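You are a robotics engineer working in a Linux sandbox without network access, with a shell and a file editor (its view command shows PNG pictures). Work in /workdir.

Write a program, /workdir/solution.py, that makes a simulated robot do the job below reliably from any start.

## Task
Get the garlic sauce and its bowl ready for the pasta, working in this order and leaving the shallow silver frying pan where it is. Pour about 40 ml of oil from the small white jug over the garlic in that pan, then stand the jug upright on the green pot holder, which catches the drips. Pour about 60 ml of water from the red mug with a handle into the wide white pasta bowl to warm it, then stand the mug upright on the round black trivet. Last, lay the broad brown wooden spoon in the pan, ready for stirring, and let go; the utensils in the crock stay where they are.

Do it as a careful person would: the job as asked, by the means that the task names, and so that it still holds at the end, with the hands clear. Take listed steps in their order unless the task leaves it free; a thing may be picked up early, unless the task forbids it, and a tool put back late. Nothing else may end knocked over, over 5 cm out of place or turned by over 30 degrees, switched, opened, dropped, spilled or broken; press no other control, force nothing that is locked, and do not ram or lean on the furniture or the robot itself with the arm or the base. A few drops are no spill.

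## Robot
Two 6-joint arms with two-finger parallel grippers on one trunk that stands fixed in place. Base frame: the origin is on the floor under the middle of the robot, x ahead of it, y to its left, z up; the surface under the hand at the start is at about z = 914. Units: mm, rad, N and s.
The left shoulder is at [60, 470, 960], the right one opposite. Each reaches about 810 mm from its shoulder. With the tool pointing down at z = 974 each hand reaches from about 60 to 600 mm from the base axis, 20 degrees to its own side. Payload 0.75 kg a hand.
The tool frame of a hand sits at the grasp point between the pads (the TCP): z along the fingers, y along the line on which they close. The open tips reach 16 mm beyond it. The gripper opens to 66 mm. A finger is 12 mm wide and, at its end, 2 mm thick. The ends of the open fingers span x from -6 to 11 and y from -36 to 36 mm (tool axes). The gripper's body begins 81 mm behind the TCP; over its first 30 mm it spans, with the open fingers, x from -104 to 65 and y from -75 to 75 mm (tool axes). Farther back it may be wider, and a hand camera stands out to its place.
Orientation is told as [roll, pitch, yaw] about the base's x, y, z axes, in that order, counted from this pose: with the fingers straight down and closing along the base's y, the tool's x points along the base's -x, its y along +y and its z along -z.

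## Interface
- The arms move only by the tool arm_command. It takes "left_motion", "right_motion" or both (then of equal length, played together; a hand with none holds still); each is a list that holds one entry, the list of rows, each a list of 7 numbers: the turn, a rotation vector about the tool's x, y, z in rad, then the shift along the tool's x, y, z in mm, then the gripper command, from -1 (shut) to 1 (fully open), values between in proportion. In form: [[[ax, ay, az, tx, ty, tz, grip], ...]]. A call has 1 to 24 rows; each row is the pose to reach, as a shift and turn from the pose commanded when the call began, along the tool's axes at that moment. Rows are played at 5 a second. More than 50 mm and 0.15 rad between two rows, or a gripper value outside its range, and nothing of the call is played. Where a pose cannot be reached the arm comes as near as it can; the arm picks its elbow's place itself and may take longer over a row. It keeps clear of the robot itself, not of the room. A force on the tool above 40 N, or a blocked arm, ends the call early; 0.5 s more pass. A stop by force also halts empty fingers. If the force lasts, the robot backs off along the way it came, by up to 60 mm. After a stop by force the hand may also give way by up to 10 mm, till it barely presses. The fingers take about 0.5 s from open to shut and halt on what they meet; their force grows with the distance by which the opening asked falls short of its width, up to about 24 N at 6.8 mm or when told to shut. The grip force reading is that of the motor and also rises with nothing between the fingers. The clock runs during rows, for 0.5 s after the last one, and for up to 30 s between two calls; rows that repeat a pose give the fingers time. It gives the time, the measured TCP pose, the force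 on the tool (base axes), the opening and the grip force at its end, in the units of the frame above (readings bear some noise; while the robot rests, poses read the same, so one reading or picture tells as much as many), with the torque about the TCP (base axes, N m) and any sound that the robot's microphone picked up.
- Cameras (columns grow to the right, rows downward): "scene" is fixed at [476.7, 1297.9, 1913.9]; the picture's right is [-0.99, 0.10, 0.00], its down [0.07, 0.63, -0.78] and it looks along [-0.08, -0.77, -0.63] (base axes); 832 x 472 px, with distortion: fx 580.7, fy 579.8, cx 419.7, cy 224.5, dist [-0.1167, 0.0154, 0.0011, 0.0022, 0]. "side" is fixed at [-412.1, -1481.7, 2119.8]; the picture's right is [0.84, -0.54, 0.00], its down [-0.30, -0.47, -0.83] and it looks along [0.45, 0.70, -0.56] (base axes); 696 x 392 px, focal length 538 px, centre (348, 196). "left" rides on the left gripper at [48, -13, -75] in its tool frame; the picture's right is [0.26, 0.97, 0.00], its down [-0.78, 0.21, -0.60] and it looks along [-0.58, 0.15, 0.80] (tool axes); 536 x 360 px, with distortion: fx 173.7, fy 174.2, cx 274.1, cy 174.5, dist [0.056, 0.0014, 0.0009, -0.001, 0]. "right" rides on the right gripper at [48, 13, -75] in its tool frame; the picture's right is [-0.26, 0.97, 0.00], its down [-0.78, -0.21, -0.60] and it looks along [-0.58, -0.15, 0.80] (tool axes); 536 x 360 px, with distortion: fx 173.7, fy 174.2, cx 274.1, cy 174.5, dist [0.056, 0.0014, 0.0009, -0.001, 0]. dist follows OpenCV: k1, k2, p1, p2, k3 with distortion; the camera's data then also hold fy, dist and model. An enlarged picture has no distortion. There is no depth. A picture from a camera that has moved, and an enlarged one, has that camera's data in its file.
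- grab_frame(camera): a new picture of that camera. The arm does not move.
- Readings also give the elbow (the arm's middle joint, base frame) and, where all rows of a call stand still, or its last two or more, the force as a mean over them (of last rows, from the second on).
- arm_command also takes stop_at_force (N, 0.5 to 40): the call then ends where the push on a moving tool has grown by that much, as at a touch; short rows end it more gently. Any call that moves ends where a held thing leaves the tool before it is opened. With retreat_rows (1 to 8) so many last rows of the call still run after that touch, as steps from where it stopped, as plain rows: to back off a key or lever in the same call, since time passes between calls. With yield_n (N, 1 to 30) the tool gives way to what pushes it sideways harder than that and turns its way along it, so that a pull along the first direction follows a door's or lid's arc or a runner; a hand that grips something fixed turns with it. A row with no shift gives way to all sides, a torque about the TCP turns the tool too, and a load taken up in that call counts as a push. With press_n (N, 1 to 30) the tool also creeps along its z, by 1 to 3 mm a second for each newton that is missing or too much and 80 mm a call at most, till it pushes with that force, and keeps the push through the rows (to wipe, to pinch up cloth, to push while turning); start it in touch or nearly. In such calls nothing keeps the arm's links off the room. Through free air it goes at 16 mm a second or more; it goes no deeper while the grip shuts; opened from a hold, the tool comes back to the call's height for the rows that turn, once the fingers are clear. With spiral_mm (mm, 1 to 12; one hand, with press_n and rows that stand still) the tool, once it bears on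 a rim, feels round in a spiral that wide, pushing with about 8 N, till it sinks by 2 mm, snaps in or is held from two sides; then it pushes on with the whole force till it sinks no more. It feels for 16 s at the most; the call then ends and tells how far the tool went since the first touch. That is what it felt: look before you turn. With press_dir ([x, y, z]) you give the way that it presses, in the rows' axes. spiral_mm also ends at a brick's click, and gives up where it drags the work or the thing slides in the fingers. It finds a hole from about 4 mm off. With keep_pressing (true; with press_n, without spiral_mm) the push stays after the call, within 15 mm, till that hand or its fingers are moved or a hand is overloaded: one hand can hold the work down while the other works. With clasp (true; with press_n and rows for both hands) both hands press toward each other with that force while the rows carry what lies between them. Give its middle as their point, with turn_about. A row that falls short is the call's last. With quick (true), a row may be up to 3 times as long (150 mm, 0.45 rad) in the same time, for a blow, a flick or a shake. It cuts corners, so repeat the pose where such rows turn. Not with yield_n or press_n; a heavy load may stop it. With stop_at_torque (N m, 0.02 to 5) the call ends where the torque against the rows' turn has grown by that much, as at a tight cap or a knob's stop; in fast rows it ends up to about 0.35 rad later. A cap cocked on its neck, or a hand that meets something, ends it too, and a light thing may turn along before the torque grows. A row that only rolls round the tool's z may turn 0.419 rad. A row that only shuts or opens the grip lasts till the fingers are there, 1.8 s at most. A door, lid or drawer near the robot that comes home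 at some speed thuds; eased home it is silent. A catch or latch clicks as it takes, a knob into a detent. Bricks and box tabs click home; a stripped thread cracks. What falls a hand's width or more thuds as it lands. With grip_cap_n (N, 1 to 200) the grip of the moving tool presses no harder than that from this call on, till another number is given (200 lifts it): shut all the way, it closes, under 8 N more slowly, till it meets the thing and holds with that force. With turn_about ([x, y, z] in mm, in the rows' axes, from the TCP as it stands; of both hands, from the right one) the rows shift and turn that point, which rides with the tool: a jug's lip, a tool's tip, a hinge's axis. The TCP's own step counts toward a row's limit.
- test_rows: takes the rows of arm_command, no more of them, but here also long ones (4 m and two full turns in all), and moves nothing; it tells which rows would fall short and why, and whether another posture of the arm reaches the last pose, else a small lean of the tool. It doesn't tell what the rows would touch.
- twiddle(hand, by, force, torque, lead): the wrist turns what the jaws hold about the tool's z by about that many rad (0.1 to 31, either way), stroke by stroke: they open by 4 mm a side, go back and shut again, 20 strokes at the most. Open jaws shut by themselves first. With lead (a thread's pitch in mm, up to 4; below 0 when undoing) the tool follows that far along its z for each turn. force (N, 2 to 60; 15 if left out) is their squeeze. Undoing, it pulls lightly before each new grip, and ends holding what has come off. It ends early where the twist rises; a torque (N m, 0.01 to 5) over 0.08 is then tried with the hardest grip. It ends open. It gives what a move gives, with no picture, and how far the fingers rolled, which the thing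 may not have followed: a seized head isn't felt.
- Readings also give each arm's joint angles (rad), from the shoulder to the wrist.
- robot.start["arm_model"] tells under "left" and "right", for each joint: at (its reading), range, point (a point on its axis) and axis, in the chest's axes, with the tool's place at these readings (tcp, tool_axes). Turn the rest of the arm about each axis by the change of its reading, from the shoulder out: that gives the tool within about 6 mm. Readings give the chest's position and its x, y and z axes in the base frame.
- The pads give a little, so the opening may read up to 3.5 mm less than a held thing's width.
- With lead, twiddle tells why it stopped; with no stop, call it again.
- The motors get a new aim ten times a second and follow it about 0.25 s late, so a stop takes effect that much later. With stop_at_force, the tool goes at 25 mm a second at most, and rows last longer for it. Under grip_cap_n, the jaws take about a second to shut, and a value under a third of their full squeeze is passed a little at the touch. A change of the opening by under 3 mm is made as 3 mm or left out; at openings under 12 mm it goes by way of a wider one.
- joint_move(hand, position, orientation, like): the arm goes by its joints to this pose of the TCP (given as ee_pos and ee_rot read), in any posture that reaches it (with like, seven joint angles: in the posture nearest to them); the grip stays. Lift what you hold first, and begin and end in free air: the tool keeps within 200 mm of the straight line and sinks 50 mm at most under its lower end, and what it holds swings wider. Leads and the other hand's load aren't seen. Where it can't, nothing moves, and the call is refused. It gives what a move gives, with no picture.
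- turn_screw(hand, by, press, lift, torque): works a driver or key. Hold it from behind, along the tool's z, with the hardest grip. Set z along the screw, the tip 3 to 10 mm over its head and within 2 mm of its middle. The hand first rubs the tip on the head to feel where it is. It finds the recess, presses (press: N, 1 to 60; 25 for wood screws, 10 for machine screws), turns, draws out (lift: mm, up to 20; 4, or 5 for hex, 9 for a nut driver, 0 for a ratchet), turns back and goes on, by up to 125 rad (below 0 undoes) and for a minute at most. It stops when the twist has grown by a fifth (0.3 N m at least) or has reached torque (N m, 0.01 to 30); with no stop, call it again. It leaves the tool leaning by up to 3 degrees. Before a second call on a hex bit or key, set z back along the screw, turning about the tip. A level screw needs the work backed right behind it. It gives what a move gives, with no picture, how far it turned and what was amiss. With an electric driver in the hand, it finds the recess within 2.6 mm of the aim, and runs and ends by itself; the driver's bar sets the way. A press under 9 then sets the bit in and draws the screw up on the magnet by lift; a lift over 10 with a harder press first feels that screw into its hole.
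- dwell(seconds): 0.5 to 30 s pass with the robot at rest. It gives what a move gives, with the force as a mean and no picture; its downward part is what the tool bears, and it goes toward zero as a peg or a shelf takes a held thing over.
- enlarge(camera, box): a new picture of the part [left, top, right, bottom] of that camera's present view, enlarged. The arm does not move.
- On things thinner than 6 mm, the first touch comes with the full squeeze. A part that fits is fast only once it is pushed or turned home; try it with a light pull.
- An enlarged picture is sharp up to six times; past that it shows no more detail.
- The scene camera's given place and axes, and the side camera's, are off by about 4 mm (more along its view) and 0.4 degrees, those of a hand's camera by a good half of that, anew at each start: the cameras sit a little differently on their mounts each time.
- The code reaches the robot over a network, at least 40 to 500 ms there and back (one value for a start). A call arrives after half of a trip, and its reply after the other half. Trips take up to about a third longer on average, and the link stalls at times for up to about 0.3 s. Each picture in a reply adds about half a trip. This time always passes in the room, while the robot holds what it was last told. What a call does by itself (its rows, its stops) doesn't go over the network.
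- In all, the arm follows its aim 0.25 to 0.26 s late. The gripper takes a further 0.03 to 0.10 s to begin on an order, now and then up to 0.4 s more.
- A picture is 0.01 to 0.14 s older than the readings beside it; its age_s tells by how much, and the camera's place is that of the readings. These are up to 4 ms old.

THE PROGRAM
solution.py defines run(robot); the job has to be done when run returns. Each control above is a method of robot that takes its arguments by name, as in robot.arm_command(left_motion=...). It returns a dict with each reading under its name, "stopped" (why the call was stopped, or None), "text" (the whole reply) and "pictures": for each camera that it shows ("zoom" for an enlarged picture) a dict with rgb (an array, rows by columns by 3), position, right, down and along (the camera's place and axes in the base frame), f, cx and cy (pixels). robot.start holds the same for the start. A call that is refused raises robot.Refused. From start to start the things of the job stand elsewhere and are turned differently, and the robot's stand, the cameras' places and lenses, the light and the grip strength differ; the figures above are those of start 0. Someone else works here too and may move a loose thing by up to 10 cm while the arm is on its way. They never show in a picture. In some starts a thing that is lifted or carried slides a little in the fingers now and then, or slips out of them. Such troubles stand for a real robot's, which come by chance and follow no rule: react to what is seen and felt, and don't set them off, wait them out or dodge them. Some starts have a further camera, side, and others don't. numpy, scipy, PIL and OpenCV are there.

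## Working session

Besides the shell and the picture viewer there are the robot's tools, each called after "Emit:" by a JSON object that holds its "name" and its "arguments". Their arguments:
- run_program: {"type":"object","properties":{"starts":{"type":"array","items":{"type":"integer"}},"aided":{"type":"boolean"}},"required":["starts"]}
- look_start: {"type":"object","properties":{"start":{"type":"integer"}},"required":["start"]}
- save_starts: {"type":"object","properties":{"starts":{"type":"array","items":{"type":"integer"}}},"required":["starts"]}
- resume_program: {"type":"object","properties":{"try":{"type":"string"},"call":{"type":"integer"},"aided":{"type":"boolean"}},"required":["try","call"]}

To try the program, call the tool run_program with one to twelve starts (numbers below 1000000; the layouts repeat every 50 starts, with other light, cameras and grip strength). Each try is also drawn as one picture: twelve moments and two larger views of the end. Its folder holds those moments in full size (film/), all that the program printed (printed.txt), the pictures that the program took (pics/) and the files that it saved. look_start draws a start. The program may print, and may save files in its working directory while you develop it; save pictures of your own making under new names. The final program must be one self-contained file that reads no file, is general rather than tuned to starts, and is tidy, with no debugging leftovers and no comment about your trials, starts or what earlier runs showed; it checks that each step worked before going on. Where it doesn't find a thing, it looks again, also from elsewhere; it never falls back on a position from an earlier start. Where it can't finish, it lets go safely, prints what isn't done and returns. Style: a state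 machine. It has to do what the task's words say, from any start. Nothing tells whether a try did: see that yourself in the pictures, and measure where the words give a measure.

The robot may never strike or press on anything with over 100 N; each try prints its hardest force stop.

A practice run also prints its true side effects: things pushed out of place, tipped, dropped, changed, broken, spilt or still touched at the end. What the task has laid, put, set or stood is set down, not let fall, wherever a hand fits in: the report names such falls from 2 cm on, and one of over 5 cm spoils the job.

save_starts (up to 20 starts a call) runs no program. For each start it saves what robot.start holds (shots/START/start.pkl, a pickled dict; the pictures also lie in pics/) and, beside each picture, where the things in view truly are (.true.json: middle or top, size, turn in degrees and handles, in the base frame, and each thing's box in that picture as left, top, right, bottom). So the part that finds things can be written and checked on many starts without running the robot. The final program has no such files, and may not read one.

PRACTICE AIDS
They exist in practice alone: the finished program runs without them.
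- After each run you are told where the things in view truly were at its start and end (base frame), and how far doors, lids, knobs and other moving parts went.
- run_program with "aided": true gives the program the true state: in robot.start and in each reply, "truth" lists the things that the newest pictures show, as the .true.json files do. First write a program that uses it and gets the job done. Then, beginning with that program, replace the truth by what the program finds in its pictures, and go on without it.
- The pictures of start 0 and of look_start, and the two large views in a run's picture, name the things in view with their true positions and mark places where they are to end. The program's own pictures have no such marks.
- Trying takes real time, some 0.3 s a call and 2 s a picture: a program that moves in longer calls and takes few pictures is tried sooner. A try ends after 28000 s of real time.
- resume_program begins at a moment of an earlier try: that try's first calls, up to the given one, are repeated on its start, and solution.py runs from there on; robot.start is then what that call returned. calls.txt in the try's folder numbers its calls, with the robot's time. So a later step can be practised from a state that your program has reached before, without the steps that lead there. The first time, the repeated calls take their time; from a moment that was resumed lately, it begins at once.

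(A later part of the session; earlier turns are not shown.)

```bash
cd /workdir; cat src/c_shapes.py src/d_search.py
```

```text
# ---------------------------------------------------------------- shapes

def tube(line, eye, half_width, half_depth):
    """Both sides of a thin bar along a line, as seen from the eye; its width lies along y."""
    tangents = np.gradient(line, axis=0)
    side = unit(np.cross(tangents, line - eye))
    reach = np.hypot(half_width * side[:, 1], half_depth * norm(side[:, ::2], axis=1))[:, None]
    return np.vstack([line + reach * side, line - reach * side]), np.vstack([tangents] * 2), np.vstack([side, -side])


class Vessel:
    """A round vessel. Its origin is the middle of its foot, and its handle points along x.

    `looks` rates its colours from 0 to 1, `wet` the step in colour from its liquid up to its wall.
    """
    yaws, stands_out, gaps = np.zeros(1), False, (2.5, 12)

    def __init__(self, name, profile, wall, floor, spout, handle, section, most_lean, kind, wet, looks):
        heights, radii = np.transpose(profile)
        self.name, self.wall, self.floor, self.spout, self.section, self.kind = name, wall, floor, spout, section, kind
        self.height, self.reach, self.profile = heights[-1], radii.max(), PchipInterpolator(heights, radii)
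        self.middle, self.most_lean, self.wet, self.looks = 0.6 * self.height * Z, most_lean, wet, looks
        self.hull = np.vstack([polar(radius, around(8), height) for radius, height in ((45, 0), (80, 60), (50, self.height))])
        bend = PchipInterpolator(np.linspace(0, 1, len(handle)), handle)(np.linspace(0, 1, 30))
        self.handle = np.insert(bend, 1, 0, axis=1)
        rings = [polar(self.profile(height) - 6, around(10), height) for height in (6, 35, 65, self.height - 6)]
        self.skin = np.vstack(rings + [self.handle[8:24:5]])

    @cached_property
    def plain(self):
        """The same vessel without handle and spout: it looks alike however it is turned."""
        plain = copy(self)
        plain.handle, plain.spout = [], 0.0
        return plain

    def radius(self, height, angle):
        height = np.clip(height, 0, self.height)
        flare = np.clip((height - self.height + 21) / 21, 0, 1) ** 1.5
        return self.profile(height) + self.spout * flare * np.exp(-(wrap(angle - np.pi) / 0.345) ** 2)

    def rim(self, angle):
        return polar(self.radius(self.height, angle) - self.wall / 2, angle, self.height - self.wall / 2)

    def patch(self, eye):
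        heights = np.repeat([25, 40, 55, 70], 5)
        return polar(self.profile(heights), bearing(eye) + np.tile(np.linspace(-0.8, 0.8, 5), 4), heights)

    def inner_wall(self, height, angle):
        return polar(self.radius(height, angle) - self.wall, angle, height)

    def open_to(self, points, eye):
        """Which points of the inner wall the eye sees through the mouth."""
        flat = points.reshape(-1, 3)
        facing = (unit(flat * [1, 1, 0]) * unit(flat - eye)).sum(1) > 0.1
        return (facing & ~(self.depth_inside(flat, eye)[:, 2:] < self.wall + 1).any(1)).reshape(points.shape[:-1])

    @cached_property
    def cells(self):
        """The middles of the 2 mm cubes that make up the inside."""
        axes = np.arange(-39, 40, 2.0), np.arange(-39, 40, 2.0), np.arange(self.floor + 1, self.height, 2.0)
        cells = np.stack(np.meshgrid(*axes), -1).reshape(-1, 3)
        return cells[norm(cells[:, :2], axis=1) < self.radius(cells[:, 2], bearing(cells)) - self.wall]

    def volumes(self, up, levels):
        """The volumes under these levels when this direction, in the vessel's axes, points up."""
        heights = np.sort(self.cells @ up)
        return 0.008 * np.searchsorted(heights, np.add.outer(levels, np.linspace(-0.95, 0.95, 20))).mean(-1)

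    def capacity(self, lip, tilt):
        """What stays inside at this tilt toward the lip: all that lies under the lowest crest on the way out."""
        up = polar(-np.sin(tilt), lip, np.cos(tilt))
        wall = self.inner_wall(np.linspace(0.6, 0.99, 40)[:, None] * self.height, around(120))
        return self.volumes(up, (wall @ up).max(0).min())

    def depth_inside(self, points, eye):
        """How deep the lines of sight from these points to the eye run inside the vessel's outer skin."""
        way = points[:, None] + unit(eye - points)[:, None] * np.linspace(2, 100, 34)[:, None]
        depth = self.radius(way[..., 2], bearing(way)) - norm(way[..., :2], axis=-1)
        return np.where((way[..., 2] > 0) & (way[..., 2] < self.height - self.wall / 2), depth, np.nan)

    def outline(self, eye):
        facing, distance = bearing(eye), norm(eye[:2])
        sides = []
        heights = np.linspace(4, self.height - 5, 400)
        radii = self.profile(heights)
        cosine = (radii - self.profile(heights, 1) * (heights - eye[2])) / distance
        for sign in (1, -1):
            angles = facing + sign * np.arccos(np.clip(cosine, -1, 1))
            line = polar(radii, angles, heights)
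            tangents, round_there = np.gradient(line, axis=0), self.radius(heights, angles) < radii + 0.3
            spaced = np.diff(np.cumsum(norm(tangents, axis=1)) // 3.3, prepend=-1) > 0
            sides.append(outline_of(line, tangents, polar(1, angles), self.kind, (abs(cosine) < 1) & round_there & spaced))
        angles = facing + np.linspace(-1.3, 1.3, 24)
        sides.append(outline_of(polar(self.profile(1.5), angles, 1.5), polar(1, angles + np.pi / 2), polar(1, angles), self.kind))
        if len(self.handle):
            sides.append(outline_of(*tube(self.handle, eye, *self.section), self.kind))
        body = joined(sides)
        clear = ~(self.depth_inside(body.points, eye) > 0.7).any(1)
        angles = around(96)
        line, tangents = self.rim(angles), self.rim(angles + 0.01) - self.rim(angles - 0.01)
        side = unit(np.cross(tangents, eye - line))
        nearness = (polar(1, angles) * unit(eye - line)).sum(1)
        outer = outline_of(line + side * self.wall / 2, tangents, side, self.kind, nearness < 0.1)
        if self.kind == RED:
            inner = outline_of(polar(self.reach - 1.35, angles, self.height - 1.25), tangents, -side, RED)
        else:
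            inner = outline_of(line - side * self.wall / 2, tangents, -side, ANY, nearness > -0.05)
        return joined([Outline(*(part[clear] for part in body)), outer, inner])


class Dish:
    """A round, flat thing whose origin lies on the counter; things rest on it at the height `floor`.

    `looks` rates the colours of its patch (radius, height) from 0 to 1. A stream may be aimed `aims` off its middle,
    and the lip is held `lead` beyond the aim, since a thin stream runs back under it.
    """
    yaws, stands_out = np.zeros(1), True

    def __init__(self, name, radius, height, patch, floor, looks, aims=(), lead=0):
        self.name, self.reach, self.height, self.floor, self.looks = name, radius, height, floor, looks
        self.middle, self.aims, self.lead = height * Z, aims, lead
        self.plain, self.spots = self, polar(patch[0] * np.sqrt(np.linspace(0.02, 1, 30)), 2.4 * np.arange(30), patch[1])

    def patch(self, eye):
        return self.spots

    def outline(self, eye):
        angles = around(90)
        return outline_of(polar(self.reach, angles, self.height), polar(1, angles + np.pi / 2), polar(1, angles))


class Mat(Dish):
    """A square mat with round corners."""
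    yaws = around(12) / 4

    def outline(self, eye):
        sides = [(polar(1, angle), polar(1, angle + np.pi / 2)) for angle in around(4)]
        steps = np.linspace(-0.6, 0.6, 16)[:, None]
        return joined([outline_of(self.reach * (out + steps * along) + self.middle, along + 0 * steps, out) for out, along in sides])


class Utensil:
    """A flat utensil with rounded edges. Its origin is its middle, and its blade points along x."""
    middle, rounding, gaps = np.zeros(3), 2.5, (14, 28)

    def __init__(self, name, corners, neck, looks):
        self.name, self.neck, self.looks = name, np.array(neck), looks
        corners = np.insert(corners + corners[:1], 2, 0, axis=1)
        lengths = np.r_[0, np.cumsum(norm(np.diff(corners, axis=0), axis=1))]
        curve, stations = CubicSpline(lengths, corners, bc_type="periodic"), np.arange(0, lengths[-1], 4)
        self.hull, self.tangents = curve(stations), unit(curve(stations, 1))
        self.outward = np.cross(self.tangents, Z)
        self.skin = self.grown(-7)

    def grown(self, width):
        return (self.hull + width * self.outward)[::6]

    def outline(self, eye):
        side = unit(np.cross(self.tangents, eye - self.hull))
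        side *= np.sign((side * self.outward).sum(1))[:, None]
        return outline_of(self.hull + self.rounding * (side - self.outward), self.tangents, side)


JUG = Vessel("jug", [(0, 27.7), (4, 29.1), (12, 31.6), (22, 34.7), (32, 37.4), (42, 37.1), (54, 34.7), (66, 32.0),
                     (78, 29.65), (88, 30.05), (100.2, 30.9)], wall=2.9, floor=4.0, spout=8.3,
             handle=[(34.3, 83.1), (38.5, 85.7), (46.1, 87.4), (55.3, 85.9), (63.7, 80.8), (69.5, 72.8), (71.2, 63.7),
                     (68.6, 54.6), (63.3, 45.6), (56.3, 37.5), (48.2, 31.2), (41, 28.9)], section=(6.7, 4.5),
             most_lean=0.45, kind=ANY, wet=lambda light, red, yellow: ramp(light - yellow / 2, 0, 0.1),
             looks=lambda light, red, yellow: ramp(light, -1.0, -0.5) * ramp(yellow, 0.15, -0.05) * ramp(abs(red + 0.12), 0.5, 0.25))
MUG = Vessel("mug", [(0, 36.3), (3, 37.6), (8, 37.8), (30, 38.3), (60, 38.9), (88, 39.4), (95.5, 39.8)],
             wall=3.4, floor=5.0, spout=0.0,
             handle=[(45, 77.5), (51.6, 80.5), (59.1, 78.5), (66.4, 71.8), (71.4, 59.5), (69.5, 46.5), (61.9, 34.6),
                     (52, 27.2), (42, 23.2)], section=(6.9, 4.5),
             most_lean=0.9, kind=RED, wet=lambda light, red, yellow: 0.3 + 0.7 * ramp(red, 0, 0.04),
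             looks=lambda light, red, yellow: ramp(red, 0.8, 1.8))
SPOON = Utensil("spoon", [(-152.5, -0.5), (-145.4, -8.4), (-127, -11.3), (-85.6, -10.8), (-39.5, -9.8), (-2.7, -10.5), (13.3, -13.1),
                          (27.1, -20.8), (48, -31.6), (75.7, -38.9), (103.2, -41.2), (128.5, -35.8), (145.3, -24.4), (151.7, -10.7),
                          (151.8, 7.9), (147, 23.8), (133.2, 30.5), (107.8, 28.6), (75.8, 21.8), (48.1, 16), (24.9, 12),
                          (-2.7, 10.7), (-48.7, 10.6), (-94.8, 11.1), (-131.6, 11.3), (-145.3, 8.5)], neck=(8, -0.5, 0),
                looks=lambda light, red, yellow: ramp(red + yellow, 0.4, 0.9) * ramp(red, 0.1, 0.3) * ramp(yellow, 0.0, 0.3))
PAN = Dish("pan", radius=133, height=63, patch=(75, 26), floor=26, aims=(0, 25, 48, 68),
           looks=lambda light, red, yellow: (0.4 + 0.6 * ramp(yellow, 0.1, 0.6)) * ramp(red, -1.2, -0.7))
BOWL = Dish("bowl", radius=115.5, height=44, patch=(100, 38), floor=8, aims=(0, 20), lead=20,
            looks=lambda light, red, yellow: ramp(light, 0.0, 0.3) * ramp(yellow, 0.0, -0.25))
TRIVET = Dish("trivet", radius=90, height=14.5, patch=(80, 16), floor=18,
              looks=lambda light, red, yellow: (ramp(light, 0.0, -0.3) * ramp(light, -1.6, -1.2)
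                                                * ramp(np.hypot(red, yellow + 0.1), 0.6, 0.3)))
HOLDER = Mat("pot holder", radius=92, height=6, patch=(75, 12), floor=12, looks=lambda light, red, yellow: ramp(red, -0.4, -0.9))


# ---------------------------------------------------------------- finding things

def grid_around(centre, reach, step):
    axes = [np.arange(-r, r + 1e-6, step) for r in np.broadcast_to(reach, 2)]
    return np.insert(np.stack(np.meshgrid(*axes), -1).reshape(-1, 2), 2, 0, axis=1) + centre


def worktop(side):
    """The spots on the counter and the stove that an arm can work at."""
    spots = grid_around([560, 0, COUNTER], (330, 900), 6)
    return spots[norm((spots - SHOULDER[side])[:, :2], axis=1) < 840]


def counter_colour(picture):
    """The colour of the free counter on the left; where that is out of view, the middling colour of the picture."""
    points = grid_around([560, 400, COUNTER], (200, 350), 20)
    points = points[picture.shows(points)]
    colours = picture.lookup(picture.colour, picture.project(points)) if len(points) > 100 else picture.colour[::4, ::4]
    return np.median(colours.reshape(-1, 3), axis=0)


def masked_mean(values, shown):
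    return (values * shown).sum(-1) / (shown.sum(-1) + 0.1 * shown.shape[-1]) * 1.1


def all_round(strength, shown, normals):
    """A mean of edge strengths that is high only if the edges show on all sides."""
    sectors = np.eye(8)[np.round(bearing(normals) / (np.pi / 4)).astype(int) % 8]
    means = ((strength * shown) @ sectors + 0.4) / (shown @ sectors + 2)
    return np.exp(np.log(means).mean(-1))


def match(picture, shape, spots, yaw, reference, slack):
    """How well colours and edges fit the shape if it stands on each of these neighbouring spots."""
    frame = pose(spin(Z, yaw), spots.mean(0))
    eye, steps = apply(inv(frame), picture.eye), (spots - frame[:3, 3])[:, None]

    def looks(pixels):
        return shape.looks(*np.moveaxis(picture.sample(picture.colour, pixels) - reference, -1, 0))

    points = apply(frame, shape.patch(eye)) + steps
    pixels = picture.project(points)
    scores = masked_mean(looks(pixels), picture.shows(points))
    likely = scores > 0.2
    if likely.any():
        outline = moved(shape.outline(eye), frame)
        points, normals = outline.points + steps[likely], picture.normals(outline)[1]
        pixels = picture.project(points)
        strength = picture.edge_strength(pixels, normals, outline.kinds, slack)
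        if shape.stands_out:
            strength *= 1 - 0.7 * looks(pixels + normals * 12 * picture.focal[0] / norm(eye))
        scores[likely] *= all_round(strength, picture.shows(points), normals)
    return scores * likely


def best_place(picture, shape, spots, reference):
    scores = np.array([match(picture, shape, spots, yaw, reference, 1) for yaw in shape.yaws])
    turn, spot = np.unravel_index(scores.argmax(), scores.shape)
    return scores.max(), pose(spin(Z, shape.yaws[turn]), spots[spot])


def likely_places(picture, shape, spots, reference):
    """The best few poses of a shape on or near the spots, each with its score."""
    tiles = np.unique(spots // 250, axis=0, return_inverse=True)[1].ravel()
    scores = np.zeros(len(spots))
    for tile in range(tiles.max() + 1):
        scores[tiles == tile] = match(picture, shape, spots[tiles == tile], 0.0, reference, 2)
    found = []
    while len(found) < 6 and scores.max() > 0.02:
        seed = spots[scores.argmax()]
        scores[norm(spots - seed, axis=1) < 50] = 0
        found.append(best_place(picture, shape, grid_around(seed, shape.reach / 5, 2.5), reference))
    return sorted(found, key=lambda item: -item[0])


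def likely_lies(picture, utensil, spots):
    """The best few poses of a flat utensil over the spots: with its colour inside its outline and not outside."""
    colours = utensil.looks(*np.moveaxis(picture.colour - counter_colour(picture), -1, 0))
    spots = spots[picture.shows(spots) & (picture.lookup(colours, picture.project(spots)) > 0.3)]
    if not len(spots):
        return []
    frames = pose(spin(Z, around(90))[:, None], spots)
    inside, outside = (np.array([picture.lookup(colours, picture.project(apply(row, utensil.grown(width)))).mean(-1)
                                 for row in frames]) for width in (-7, 9))
    scores, found = inside * (1 - outside), []
    while len(found) < 4 and scores.max() > 0.2:
        found.append(frames[np.unravel_index(scores.argmax(), scores.shape)])
        scores[apart(frames @ pose(position=100 * X), found[-1] @ pose(position=100 * X)) < 50] = 0
    return found


def fit_utensil(picture, utensil, guess, rolls, doubt):
    """Fit a lying utensil, which may be rolled about its length by about one of these angles."""
    def fitted(start, size):
        turns = np.column_stack([start[:3, :3].T * [[0.012], [0.005], [0.005]], np.zeros((3, 3))])
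        return fit_shape(picture, utensil, start, size * np.vstack([turns, np.eye(6)[3:]]))

    best = max((fitted(guess @ pose(spin(X, roll)), doubt) for roll in rolls), key=lambda fit: fit.support)
    return fitted(best.pose, 3)


def recognise(picture, vessel, guess, tilt, shift):
    """Fit a standing vessel whose handle may point anywhere."""
    body = fit_shape(picture, vessel.plain, guess, np.diag([tilt, tilt, 1e-3, shift, shift, 3 + shift * tilt * 10])).pose
    turns = body @ pose(spin(Z, around(72)))
    scores = []
    for turn in turns:
        outline = visible_outline(picture, vessel, turn)
        scores.append((picture.edge_strength(*picture.normals(outline), outline.kinds, 4) - 0.15).sum())
    return fit_shape(picture, vessel, turns[np.argmax(scores)], np.diag([tilt, tilt, 0.08, 2, 2, 2]))


def slips(thing, frame, tool):
    """The ways in which a pinched thing may have moved in the fingers, as modes for a fit."""
    up, across, lever = frame[:3, 2], tool[:3, 1], apply(frame, thing.middle) - apply(tool, 7 * Z)
    along = np.cross(up, across)
    hinges = [np.r_[axis, np.cross(axis, lever)] for axis in (0.04 * across, 0.045 * along, 0.12 * up)]
    return np.array(hinges + [np.r_[0.08 * up, 0, 0, 0]] + [np.r_[0, 0, 0, step] for step in (3 * up, 1.5 * across, 1.5 * along)])


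def fit_in_hand(picture, thing, guess, tool):
    """Fit a pinched thing, which may have swung far round the line between the pads."""
    fits = []
    for swing in (0, 0.17, -0.17, 0.35, -0.35, 0.55, -0.55):
        start = turned(guess, swing * tool[:3, 1], apply(tool, 7 * Z))
        fits.append(fit_shape(picture, thing, start, slips(thing, start, tool)))
        if fits[-1].support > 0.42:
            break
    best = max(fits, key=lambda fit: fit.support - 0.1 * norm(difference(guess, fit.pose)[:3])).pose
    return fit_shape(picture, thing, best, slips(thing, best, tool) / 2)


VOLUMES = np.arange(5, 200, 0.5)


def filling_scores(picture, vessel, frame):
    """For each of VOLUMES, how clearly the picture shows the edge that so much liquid would draw on the inner wall."""
    wall, up = vessel.inner_wall(np.arange(vessel.floor + 2, vessel.height - 4, 0.4)[:, None], around(120)), frame[2, :3]
    shown = vessel.open_to(wall[::5], apply(inv(frame), picture.eye)) & picture.shows(apply(frame, wall[::5]))
    shown = np.repeat(shown, 5, 0)[:len(wall)]
    if not shown.any():
        return 0 * VOLUMES
    facing = np.cross(np.gradient(wall, axis=1), np.gradient(wall, axis=0))[shown]
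    level = np.cross(up, facing)
    pixels, normals = picture.normals(moved(outline_of(wall[shown], level, unit(np.cross(facing, level))), frame))

    def step(way):
        taps = [np.sign(k) * picture.sample(picture.colour, (pixels + k * way + j * way[:, ::-1] * [1, -1])[None])[0]
                for k in (-3, -1.5, 1.5, 3) for j in (-3, 0, 3)]
        return 2 * np.mean(taps, axis=0)

    across, along = step(normals), step(normals[:, ::-1] * [1, -1])
    size = norm(across, axis=1)
    strength = np.clip((size - 1.5 * norm(along, axis=1)) / (size + 0.08), 0, 1) * vessel.wet(*across.T)
    nearness = np.maximum(1 - abs(VOLUMES[:, None] - vessel.volumes(up, wall[shown] @ up)) / 2, 0)
    return nearness @ strength / (nearness.sum(1) + 15)


def read_filling(scores, expected, doubt):
    """The volume that each picture's scores show near the one that they agree on; NaN where a picture shows none."""
    blur = np.exp(-0.5 * ((VOLUMES[:, None] - VOLUMES) / 4) ** 2)
    agreed = np.mean([(blur * row).max(1) for row in scores], axis=0) * np.exp(-0.1 * ((VOLUMES - expected) / doubt) ** 2)
    near = np.array(scores) * np.exp(-0.5 * ((VOLUMES - VOLUMES[agreed.argmax()]) / 10) ** 2)
    return np.where(near.max(1) > 0.2, VOLUMES[near.argmax(1)], np.nan)
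```

```bash
cd /workdir; cat src/e_arm.py src/f_plan.py
```

```text
# ---------------------------------------------------------------- arms

class Link:
    """The robot and its newest readings."""

    def __init__(self, robot):
        self.robot, self.readings = robot, robot.start

    def move(self, control, **arguments):
        self.readings = getattr(self.robot, control)(**arguments)
        return self.readings.get("stopped")

    def picture(self, camera, box=None):
        reply = self.robot.grab_frame(camera=camera) if box is None else self.robot.enlarge(camera=camera, box=box)
        return Picture(reply["pictures"][camera if box is None else "zoom"])


def box_around(picture, points, margin):
    pixels = picture.project(points)
    corners = np.clip([pixels.min(0) - margin, pixels.max(0) + margin], [[0, 0], [20, 20]], [picture.size - 20, picture.size])
    return corners.astype(int).ravel().tolist()


Load = namedtuple("Load", "thing in_tool")


class Arm:
    """One arm, commanded in true poses. The joints read wrong by constant offsets, which it learns from pictures."""
    ERROR_SPREAD = np.r_[[0.05] * 6, [0.008] * 3, [3.0] * 3, [4.0] * 3]    # joints, tool turn, tool shift, base shift

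    def __init__(self, link, side):
        self.link, self.side, self.grip, self.load = link, side, 1.0, None
        self.errors, self.sightings, self.line_views = np.zeros(15), [], []
        self.view = Picture(link.readings["pictures"][side])
        self.command = self.read_pose
        self.mount = inv(self.read_pose) @ self.view.pose
        self.pinches = cache(lambda thing: (rim_pinches if isinstance(thing, Vessel) else neck_pinches)(thing, self.mount[:3, 3]))

    @property
    def read_pose(self):
        angles, position = (self.link.readings[f"{self.side}_ee_{key}"] for key in ("rot", "pos"))
        return pose(Rotation.from_euler("xyz", angles).as_matrix() @ DOWN, position)

    @property
    def joints(self):
        coarse = np.delete(np.array(self.link.readings[f"{self.side}_joint angles"], float), 2)
        fine = inverse_kinematics(self.side, self.read_pose, np.zeros(6))[0]
        return fine if abs(fine - coarse).max() < 0.03 else coarse

    @property
    def gap(self):
        return self.link.readings[f"{self.side}_finger_gap"]

    @property
    def tool(self):
        return self.tool_at(self.joints)

    @property
    def carried(self):
        """The pose of what the hand holds."""
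        return self.tool @ self.load.in_tool

    def tool_at(self, joints, errors=None):
        errors = self.errors if errors is None else errors
        tool = forward_kinematics(self.side, joints + errors[..., :6])[0] @ pose(rot(errors[..., 6:9]), errors[..., 9:12])
        return shifted(tool, errors[..., 12:])

    def joints_for(self, tools):
        ideal = shifted(tools, -self.errors[12:]) @ inv(pose(rot(self.errors[6:9]), self.errors[9:12]))
        return inverse_kinematics(self.side, ideal, self.errors[:6])

    def load_clouds(self):
        return [apply(self.carried, 1.2 * (self.load.thing.skin - self.load.thing.middle) + self.load.thing.middle)] if self.load else []

    def clouds(self):
        """Clouds of points whose hulls cover the arm and what it holds."""
        ball = unit(np.array([corner for corner in product((-1, 0, 1), repeat=3) if any(corner)]))
        (shoulder, elbow, wrist), tool = forward_kinematics(self.side, self.joints)[1], self.tool
        links = [np.vstack([shoulder + 90 * ball, elbow + 70 * ball]), np.vstack([elbow + 60 * ball, wrist + 50 * ball])]
        return links + [apply(tool, centre) + (radius + 11) * ball for *centre, radius in HAND_BALLS] + self.load_clouds()

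    # learning the errors

    def sight(self, picture, seen, known, doubt):
        """Learn from a frame that lies at `known` and showed at `seen` in this picture."""
        self.sightings.append((self.joints, self.mount @ inv(picture.pose) @ seen, known, np.asarray(doubt, float)))
        self.fit_errors()

    def sight_lines(self, picture):
        lines, lengths = straight_lines(picture)
        self.line_views.append((self.joints, lines, line_spread(lengths)))

    def search_errors(self):
        """Find the offsets that make the room's edges run along its three directions in all views."""
        random = np.random.default_rng(0)
        trials = random.normal(size=(4000, 15)) * self.ERROR_SPREAD
        for blur in (0.04, 0.025, 0.015, 0.01, 0.005):
            score = -1.5 * ((trials / self.ERROR_SPREAD) ** 2).sum(1)
            for joints, lines, spread in self.line_views:
                misses = line_errors(lines, (self.tool_at(joints, trials) @ self.mount)[:, :3, :3])
                score += (np.exp(-0.5 * misses ** 2 / (spread ** 2 + blur ** 2)) / np.sqrt(spread / 0.02)).sum(1)
            best = trials[np.argsort(-score)[:30]]
            trials = np.vstack([best, np.repeat(best, 30, 0) + random.normal(size=(900, 15)) * self.ERROR_SPREAD * blur * 10])
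        self.errors = np.r_[best[0, :9], np.zeros(6)]
        self.fit_errors()

    def fit_errors(self):
        def residuals(scaled):
            errors = scaled * self.ERROR_SPREAD
            parts = [scaled]
            for joints, lines, spread in self.line_views:
                tool = self.tool_at(joints, errors)
                misses = line_errors(lines, (tool @ self.mount)[:3, :3]) / spread
                parts += [0.4 * misses / np.sqrt(1 + misses ** 2 / 2), (tool - self.tool_at(joints, 0 * errors))[:3, 3] / 20]
            for joints, in_tool, known, doubt in self.sightings:
                misses = difference(self.tool_at(joints, errors) @ in_tool, known) / doubt
                parts.append(misses / np.sqrt(1 + (misses ** 2).sum() / 25))
            return np.concatenate(parts)

        self.errors = least_squares(residuals, self.errors / self.ERROR_SPREAD, max_nfev=25).x * self.ERROR_SPREAD

    # pictures

    def picture(self, points=None):
        """A picture from the hand at its true pose; with points, an enlarged one around them."""
        tool, gap = self.tool, self.gap
        self.view.pose = tool @ self.mount
        picture = self.link.picture(self.side, None if points is None else box_around(self.view, points, 14))
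        picture.pose = tool @ inv(self.read_pose) @ picture.pose
        picture.hidden = lambda p: behind_fingers(apply(inv(tool), p), self.mount[:3, 3], gap)
        return picture

    def overview(self):
        """A picture from the hand for finding things beyond the fingers and their load."""
        picture = self.picture()
        fingers = [[(x, side * (self.gap / 2 + y), z) for z, width, *faces in FINGER for x in (-width, width) for y in faces]
                   for side in (1, -1)]
        picture.cover([apply(self.tool, finger) for finger in fingers] + self.load_clouds())
        picture.closer = self.picture
        return picture

    # motion

    def swing(self, joints, halvings=3):
        """Go by the joints to a posture, through free air. A long or refused swing is made in halves."""
        start, stopped = self.joints, "the way is too long"
        if abs(joints - start)[0] < 1.3 or not halvings:
            goal = forward_kinematics(self.side, joints)[0]
            angles = Rotation.from_matrix(goal[:3, :3] @ DOWN).as_euler("xyz")
            try:
                stopped = self.link.move("joint_move", hand=self.side, position=goal[:3, 3].tolist(),
                                         orientation=angles.tolist(), like=np.insert(joints, 2, 0).tolist())
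                self.command, halvings = self.read_pose if stopped else goal, 0
            except self.link.robot.Refused as refusal:
                stopped = str(refusal)
        if halvings:
            self.swing((start + joints) / 2, halvings - 1)
            self.swing(joints, halvings - 1)
        elif stopped:
            raise Trouble(f"the {self.side} arm did not get through: {stopped}")

    def play(self, commands):
        """Play commanded poses as rows, to their end."""
        rows, last = [], self.command
        for command in commands:
            rows += list(between(last, command, 48, 0.145))
            last = command
        for first in range(0, len(rows), 24):
            steps = inv(self.command) @ np.array(rows[first:first + 24])
            motion = np.column_stack([rotvec(steps[:, :3, :3]), steps[:, :3, 3], np.full(len(steps), self.grip)])
            stopped = self.link.move("arm_command", **{f"{self.side}_motion": [motion.tolist()]})
            self.command = self.read_pose if stopped else self.command @ steps[-1]
            if stopped:
                raise Trouble(f"the {self.side} arm {stopped}")

    def friction(self, joints):
        """How far the aim has to lead each joint to move it one way and the other: most where it lifts the arm."""
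        tool, (shoulder, elbow, wrist) = forward_kinematics(self.side, joints)
        lever = (0.3 * elbow + 0.5 * wrist + 0.2 * tool[:3, 3] - shoulder) @ polar(1, MIRROR[self.side] * joints[0])
        weight = np.array([0, lever / 900, 0.2, 0, 0, 0]) * isinstance(self.load and self.load.thing, Vessel)
        return (np.radians([-0.2, -0.55 - 0.0054 * abs(lever), -0.85, -0.2, -0.35, -0.15] - weight),
                np.radians([0.2, 0.1, 0.15, 0.2, 0.25, 0.15] - weight))

    def follow(self, tools, extra=0.0):
        """Lead the tool through true poses, one a row."""
        path, slack = self.joints_for(np.asarray(tools))
        steps = np.diff(np.vstack([self.joints, path]), axis=0)
        if slack.min() < -0.06 or abs(steps).max() > 1.0:
            raise Trouble(f"the way is out of the {self.side} arm's reach")
        lead, aims = wrap(inverse_kinematics(self.side, self.command, np.zeros(6))[0] - self.joints), []
        for joints, step in zip(path, steps):
            lead = np.clip(lead + 8 * step, *self.friction(joints))
            aims.append(joints + lead + extra)
        self.play(forward_kinematics(self.side, np.array(aims))[0])

    def go(self, tools, mm=25, rad=0.1):
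        """Straight moves through true poses."""
        way = [self.tool]
        for tool in np.reshape(tools, (-1, 4, 4)):
            way += list(between(way[-1], tool, mm, rad))
        self.follow(way[1:])

    def settle(self, tool, mm=2.0, rad=0.012):
        """Make up for what the soft joints still miss, until the tool rests at the pose."""
        extra = np.zeros(6)
        for _ in range(3):
            miss = difference(self.tool, tool)
            if norm(miss[3:]) < mm and norm(miss[:3]) < rad:
                break
            extra = extra + np.clip(0.6 * (self.joints_for(tool)[0] - self.joints), -0.01, 0.01)
            self.follow([tool] * 2, extra)

    def set_grip(self, opening, rows=3):
        self.grip = float(np.clip(opening / 33 - 1, -1, 1))
        self.play([self.command] * rows)


# ---------------------------------------------------------------- planning

# Balls (x, y, z, radius) that cover the hand, in tool axes. The first six are the fingers.
HAND_BALLS = np.array([(0, s * y, z, r) for y, z, r in ((16, 6, 11), (22, -22, 18), (28, -52, 26)) for s in (1, -1)]
                      + [(0, y, -95, 31) for y in (-50, -17, 17, 50)]
                      + [(-93, 0, -122, 37), (-55, 0, -112, 30), (54, 0, -95, 27), (0, 0, -135, 40), (0, 0, -175, 40),
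                         (0, 0, -215, 45)], float)
# A block is an upright slab with round ends: x0, y0, x1, y1, radius, bottom, top.
TRUNK = np.array([0, -300, 0, 300, 100, 0, 1000.0])
# What stands around the work, measured from the pan's middle: the pots on the back burners, their handles,
# the free burner, the spoon rest, and the things along the wall.
BACKGROUND = np.array([(222, 55, 222, -80, 118, 0, 1065), (222, -435, 222, -435, 112, 0, 1128), (93, -477, 93, -393, 10, 1030, 1048),
                       (222, 55, 183, 203, 22, 0, 1062), (222, 55, 183, -227, 22, 0, 1062), (0, -435, 0, -435, 125, 0, 945),
                       (234, -245, 234, -245, 70, 0, 945), (243, 253, 243, 253, 45, 0, 962), (380, 200, 380, 1000, 110, 0, 1110)], float)
PAN_HANDLE = np.array([(-60, -115, -147, -277, 16, 0, 1024)], float)
Pinches = namedtuple("Pinches", "grasps costs sights")
Pour = namedtuple("Pour", "lip heading spot rise pull first")
Leg = namedtuple("Leg", "planner grasp pour place")
Stands = namedtuple("Stands", "frames costs")


def blocks_at(blocks, place):
    return list(blocks + np.r_[place[:2, 3], place[:2, 3], 0, 0, 0])


def blocks_of(shape, place):
    """The blocks that a thing takes up."""
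    x, y, z = place[:3, 3]
    if isinstance(shape, Utensil):
        ends = apply(place, [130 * X, -145 * X])
        return [(*ends[:, :2].ravel(), 30, 0, ends[:, 2].max() + 15)]
    blocks = [(x, y, x, y, shape.reach, 0, z + shape.height + 3)]
    if isinstance(shape, Vessel):
        blocks.append((x, y, *apply(place, 68 * X)[:2], 9, 0, z + shape.height - 7))
    return blocks + (blocks_at(PAN_HANDLE, place) if shape is PAN else [])


def ball_clearance(centres, radii, blocks):
    """The least free distance of each set of balls from the counter and the blocks."""
    start, span = blocks[:, :2], blocks[:, 2:4] - blocks[:, :2]
    offset = centres[..., None, :2] - start
    along = np.clip((offset * span).sum(-1) / ((span ** 2).sum(-1) + 1e-9), 0, 1)
    aside = norm(offset - along[..., None] * span, axis=-1) - blocks[:, 4]
    above = np.maximum(blocks[:, 5] - centres[..., 2:], centres[..., 2:] - blocks[:, 6])
    distance = np.where((aside > 0) & (above > 0), np.hypot(aside, above), np.maximum(aside, above))
    return (np.minimum(distance.min(-1), centres[..., 2] - COUNTER) - radii).min(-1)


def arm_clearance(side, joints, tools, blocks, balls=HAND_BALLS):
    elbow, wrist = np.moveaxis(forward_kinematics(side, joints)[1][..., 1:, None, :], -3, 0)
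    forearm = elbow + np.array([[0.3], [0.55], [0.8]]) * (wrist - elbow)
    hand = apply(tools.reshape(-1, 4, 4), balls[:, :3]).reshape(tools.shape[:-2] + (-1, 3))
    own_body = norm((hand - SHOULDER[side])[..., :2], axis=-1).min(-1) - 130
    return np.minimum(own_body, ball_clearance(np.concatenate([hand, forearm], -2), np.r_[balls[:, 3], [42] * 3], blocks))


def load_clearance(thing, frames, blocks):
    return ball_clearance(apply(frames.reshape(-1, 4, 4), thing.skin), 7, blocks).reshape(frames.shape[:-2])


def rim_pinch(vessel, azimuth, lean, flip):
    """The tool's pose, in the vessel's axes, with one finger inside the wall and one outside."""
    sine, cosine, depth = abs(np.sin(lean)), np.cos(lean), 35 - 15 * abs(lean)
    sunk = depth - 16 * cosine - 6 * sine
    behind = (sunk + 10 * sine) / (cosine - 0.25 * sine)
    front, back = 16 * sine + 6 * cosine, behind * sine + (10 + 0.25 * behind) * cosine
    radius = vessel.profile(vessel.height - 10) - vessel.wall / 2
    position = [radius - (front + back) ** 2 / radius / 24, np.sign(lean) * (back - front) / 2, vessel.height - sunk]
    tool = pose(spin(X, lean) @ spin(Z, np.pi / 2) @ DOWN @ spin(Z, np.pi * flip), position)
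    slant = (vessel.profile(vessel.height) - vessel.profile(vessel.height - depth - 5)) / depth
    return pose(spin(Z, azimuth)) @ turned(tool, min(1.5 * slant, 0) * Y, apply(tool, 7 * Z))


def lips_for(vessel, grasp, eye):
    """The places on the rim to pour over with this grasp, and their costs.

    They lie across from the pinch, or the weight would twist the vessel in the fingers, and in view of the hand's camera.
    """
    away = bearing(grasp[:3, 3]) + np.pi
    lips = np.pi + np.linspace(-0.5, 0.5, 7) if vessel.spout else away + np.linspace(-0.25, 0.25, 3)
    points = vessel.inner_wall(np.arange(25, 65, 10)[:, None, None], lips[:, None] + np.linspace(-1.5, 1.5, 13))
    view = (vessel.open_to(points, apply(grasp, eye)) & ~behind_fingers(apply(inv(grasp), points), eye, 5)).mean((0, 2))
    twist = abs(wrap(lips - away))
    usable = (view > 0.05) & (abs(wrap(lips)) > 0.9) & (twist < 0.7)
    return lips[usable], (12 * ramp(view, 0.35, 0.1) ** 1.5 + 3 * twist)[usable]


def rim_pinches(vessel, eye):
    """All usable pinches, each with its cost and the further cost of pouring with it."""
    finger = np.array([(s * (6 + (16 - z) / 4), y, z) for s in (-1, 0, 1) for y in (-22, -12, -2, 2, 12, 22) for z in (16, 6, -4, -16)])
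    pinches = []
    for lean in np.arange(-vessel.most_lean, vessel.most_lean + 0.01, 0.15):
        for flip in (0, 1):
            for azimuth in around(24):
                grasp = rim_pinch(vessel, azimuth, lean, flip)
                beside_handle = norm(apply(grasp, finger)[:, None] - vessel.handle, axis=-1).min() > 12
                if beside_handle and (not vessel.spout or abs(azimuth) < 1.9):
                    cost = 3 * max(abs(lean) - 0.3, 0) + 0.6 * abs(azimuth) * bool(vessel.spout)
                    pinches.append((grasp, cost, lips_for(vessel, grasp, eye)[1].min(initial=np.inf)))
    return Pinches(*map(np.array, zip(*pinches)))


def neck_pinches(utensil, eye):
    """Pinches across the neck, from either face; the camera had better be on the blade's side."""
    pinches = []
    for face, flip, across, along in product((0, np.pi), (0, np.pi), np.linspace(-0.3, 0.3, 5), np.linspace(-0.6, 0.6, 9)):
        grasp = pose(spin(X, face + across) @ spin(Y, along) @ DOWN @ spin(Z, flip), utensil.neck) @ pose(position=-6 * Z)
        pinches.append((grasp, 5 * abs(across) + abs(along) + (apply(grasp, eye)[0] < 0), 0.0))
    return Pinches(*map(np.array, zip(*pinches)))


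def homeward(side, position):
    return unit((SHOULDER[side] - position) * [1, 1, 0])


def hover(tools, height=45):
    """The poses from which the fingers slide along their length to these."""
    return shifted(tools, -tools[..., :3, 2] * height / np.maximum(-tools[..., 2:3, 2], 0.6))


def tilted(vessel, pour, tilt):
    """The vessel's pose at a tilt: from the first tilt on, its lip is over the spot and all of it above the spot."""
    lip, heading, spot, rise, pull, first = (np.asarray(part) for part in pour)
    rotation = spin(Z, heading) @ spin(Y, tilt) @ spin(Z, -lip)
    heights = np.linspace(0, vessel.height, 11)
    edge = vessel.radius(vessel.height, lip)
    drop = (np.multiply.outer(np.cos(tilt), vessel.height - heights)
            + np.asarray(np.sin(tilt))[..., None] * (vessel.profile(heights) - edge[..., None])).max(-1)
    position = spot + np.maximum(drop, rise)[..., None] * Z + ramp(tilt, first, 0.0)[..., None] * pull
    return pose(rotation, position - (rotation @ polar(edge, lip, vessel.height)[..., None])[..., 0])


class Planner:
    """Finds poses and ways for one arm and one thing among the others. `care` scales the margins that it demands."""

    def __init__(self, arm, thing, blocks, care):
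        self.arm, self.thing, self.blocks, self.care = arm, thing, blocks, care
        self.balls = HAND_BALLS if isinstance(thing, Vessel) else HAND_BALLS[6:]    # fingers have to go in beside a flat thing

    def margin(self, tools, frames=None, stride=0.7):
        """For each row of tool poses, with the thing's poses: 1 where all is roomy, below 0 where the row can't be passed through."""
        joints, slack = self.arm.joints_for(tools)
        slack = np.minimum(slack, joints[..., 2] - 0.62 - 0.1 * self.care)    # a straight elbow reads false forces
        steady = abs(np.diff(joints, axis=-2)).max((-1, -2), initial=0) < stride
        margin = np.array(np.where(steady, np.minimum((slack.min(-1) - 0.08 * self.care) / 0.3, 1), -1))
        open_rows = margin > 0
        if open_rows.any():
            free = arm_clearance(self.arm.side, joints[open_rows], tools[open_rows], self.blocks, self.balls).min(-1)
            if frames is not None:
                free = np.minimum(free, load_clearance(self.thing, frames[open_rows], self.blocks).min(-1, initial=99) + 4)
            margin[open_rows] = np.minimum(margin[open_rows], (free - 8 - 6 * self.care) / 15)
        return margin

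    def holds(self, grasps, frames):
        """What it costs to take or leave the thing with each grasp at each of these poses."""
        costs = []
        for grasp in grasps:
            tools = frames @ grasp
            margin = self.margin(np.stack([hover(tools), tools], 1))
            costs.append(np.where(margin > 0, 1.5 * (1 - margin), np.inf))
        return np.array(costs)

    def pours(self, grasp, target, place, tilts):
        """Ways to pour into the target with this grasp over this range of tilts, with their costs, the best first."""
        vessel = self.thing
        (lips, sights), home = lips_for(vessel, grasp, self.arm.mount[:3, 3]), homeward(self.arm.side, place[:3, 3])
        if not len(lips):
            return []
        k, heading, aside, rise = (a.reshape(-1, 1) for a in np.meshgrid(range(len(lips)), around(30), target.aims, [20, 50, 80]))
        spot = apply(place, (target.height + 20) * Z) + aside[..., None] * home + polar(target.lead, heading)
        options = Pour(lips[k], heading, spot, rise, 0 * spot, tilts[0] + 0 * heading)
        cost = (aside / 40 + rise / 50 + sights[k])[:, 0]
        frames = tilted(vessel, options, np.array(tilts))
        margin = self.margin(frames @ grasp, frames, stride=2.5)
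        best = np.repeat([k for k in np.argsort(cost - 1.5 * margin) if margin[k] > 0][:30], 4)
        if not len(best):
            return []
        pull = np.resize([0, 70, 140, 210], len(best))
        options = Pour(*(part[best] for part in options))._replace(pull=pull[:, None, None] * home)
        frames = tilted(vessel, options, np.linspace(0, tilts[1], 13))
        margin = self.margin(frames @ grasp, frames, stride=0.45)
        cost = cost[best] + pull / 300 + 1.5 * (1 - margin)
        return [(cost[k], Pour(*(part[k, 0] for part in options))) for k in np.argsort(cost) if margin[k] > 0]

    def route(self, grasp, start, end):
        """Poses that carry the thing level from start to end, over or round the things between."""
        def raised(frame, height, pull):
            rise = max(height - frame[2, 3], 0)
            return shifted(frame, rise * Z + pull * homeward(self.arm.side, frame[:3, 3]) * ramp(rise, 0, 40))

        turn = difference(start, end)[2]
        for height in COUNTER + np.array([130, 90, 50]):
            for leave, arrive, bow in ((0, 0, 0), (50, 0, 0), (0, 50, 0), (60, 60, 0), (130, 0, 0), (0, 130, 0), (130, 130, 0),
                                       (40, 40, 90), (40, 40, -90)):
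                first, last = raised(start, height, leave), raised(end, height, arrive)
                span = (last - first)[:3, 3]
                for angle in (turn, turn - 2 * np.pi * np.sign(turn)):
                    middle = nudged(first, np.r_[angle / 2 * Z, span / 2 + bow * unit(np.cross(Z, span))])
                    corners = [start, first, middle, last, end]
                    frames = np.concatenate([between(a, b, 14, 0.07) for a, b in zip(corners, corners[1:])])
                    if isinstance(self.thing, Vessel):    # at both ends it is bound to be near to what it rests on
                        free = shifted(frames, np.outer(np.maximum(COUNTER + 40 - frames[:, 2, 3], 0), Z))
                    else:
                        free = frames[np.minimum(*(norm((frames - rest)[:, :3, 3], axis=1) for rest in (start, end))) > 58]
                    if self.margin((frames @ grasp)[None], free[None], stride=0.35)[0] > 0:
                        return frames
        return None

    def linked(self, grasp, start, pours, stands):
        """The cheapest of the pours and of the stands that routes join up: the cost and the leg."""
        costs = stands.costs + self.holds([grasp], stands.frames)[0]
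        for pour_cost, pour in pours[:9:3]:
            middle = start if pour is None else tilted(self.thing, pour, 0.0)
            if pour is None or self.route(grasp, start, middle) is not None:
                turns = abs(wrap(bearing(stands.frames[:, :3, 0]) - bearing(middle[:3, 0])))
                for k in np.argsort(costs + 0.15 * turns)[:4]:
                    if costs[k] < np.inf and self.route(grasp, middle, stands.frames[k]) is not None:
                        return pour_cost + costs[k], Leg(self, grasp, pour, stands.frames[k])
        return np.inf, None


def standing(vessel, spots, costs, blocks):
    """The poses in which the vessel has room on the spots, and their costs."""
    frames = pose(spin(Z, around(24)), spots[:, None]).reshape(-1, 4, 4)
    room = load_clearance(vessel, shifted(frames, 30 * Z), blocks) > 14
    return Stands(frames[room], np.repeat(costs, 24)[room])


def lying(utensil, pan, place, blocks):
    """The poses in which the utensil has room with its tip on the pan's floor and its handle on the rim."""
    tip, half_length, half_thickness = 70, utensil.hull[:, 0].max(), 4
    slope = np.arctan2(pan.height - pan.floor, pan.reach + tip)
    lie = pose(spin(Y, slope), [tip, 0, pan.floor + half_thickness]) @ pose(spin(X, [0, np.pi]), -half_length * X)
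    frames = (place @ pose(spin(Z, around(24)))[:, None] @ lie).reshape(-1, 4, 4)
    room = load_clearance(utensil, frames, blocks)
    return Stands(frames[room > 12], 0 * room[room > 12])


def next_leg(planners, start, goals, rests, pouring, held):
    """The first leg of the cheapest way to take the thing, pour from it if that is still to do, and leave it on a goal.

    A leg is all that one grasp does. Between legs the thing stands on one of the rests.
    `held` is the grasp with which the first planner's hand holds it already, if it does.
    """
    frames = np.concatenate([goals.frames, rests.frames])
    sets = [(planner, planner.arm.pinches(planner.thing)) for planner in planners if held is None or len(rests.frames)]
    if held is not None:
        sets.insert(0, (planners[0], Pinches(held[None], np.zeros(1), np.zeros(1))))
    owners = [planner for planner, pinches in sets for _ in pinches.costs]
    grasps, costs, sights = (np.concatenate(parts) for parts in zip(*(pinches for _, pinches in sets)))
    holds = np.vstack([planner.holds(pinches.grasps, np.concatenate([start[None], frames])) for planner, pinches in sets])
    takes, holds = holds[:, 0] + costs if held is None else np.r_[0, costs[1:] + np.inf], holds[:, 1:]
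    pause = np.r_[goals.costs + 9, rests.costs + 5]
    ends = np.r_[goals.costs, rests.costs + np.inf]
    ends = np.minimum(ends, pause + (holds + (costs + (holds + ends).min(1, initial=np.inf))[:, None]).min(0))
    finishes = (holds + ends).min(1, initial=np.inf)
    arrivals = (takes[:, None] + holds).min(0) + pause
    detours = (holds + arrivals).min(1, initial=np.inf) + costs if pouring else np.inf + costs
    bounds = np.minimum(takes, detours) + finishes
    sights = sights if pouring else 0 * costs
    least, best = np.inf, None
    for g in np.argsort(bounds + sights):
        if bounds[g] + sights[g] + 1.5 * bool(pouring) >= least:
            break
        pours = owners[g].pours(grasps[g], *pouring) if pouring else [(0, None)]
        if not pours or bounds[g] + pours[0][0] >= least:
            continue
        if takes[g] <= detours[g]:
            cost, leg = owners[g].linked(grasps[g], start, pours, Stands(frames, takes[g] + ends))
        else:
            carrier = (takes[:, None] + holds + pause + holds[g]).min(1).argmin()
            onward = takes[carrier] + pause + holds[g] + costs[g] + finishes[g]
            cost, leg = owners[carrier].linked(grasps[carrier], start, [(pours[0][0], None)], Stands(frames, onward))
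        if cost < least:
            least, best = cost, leg
    return least, best
```

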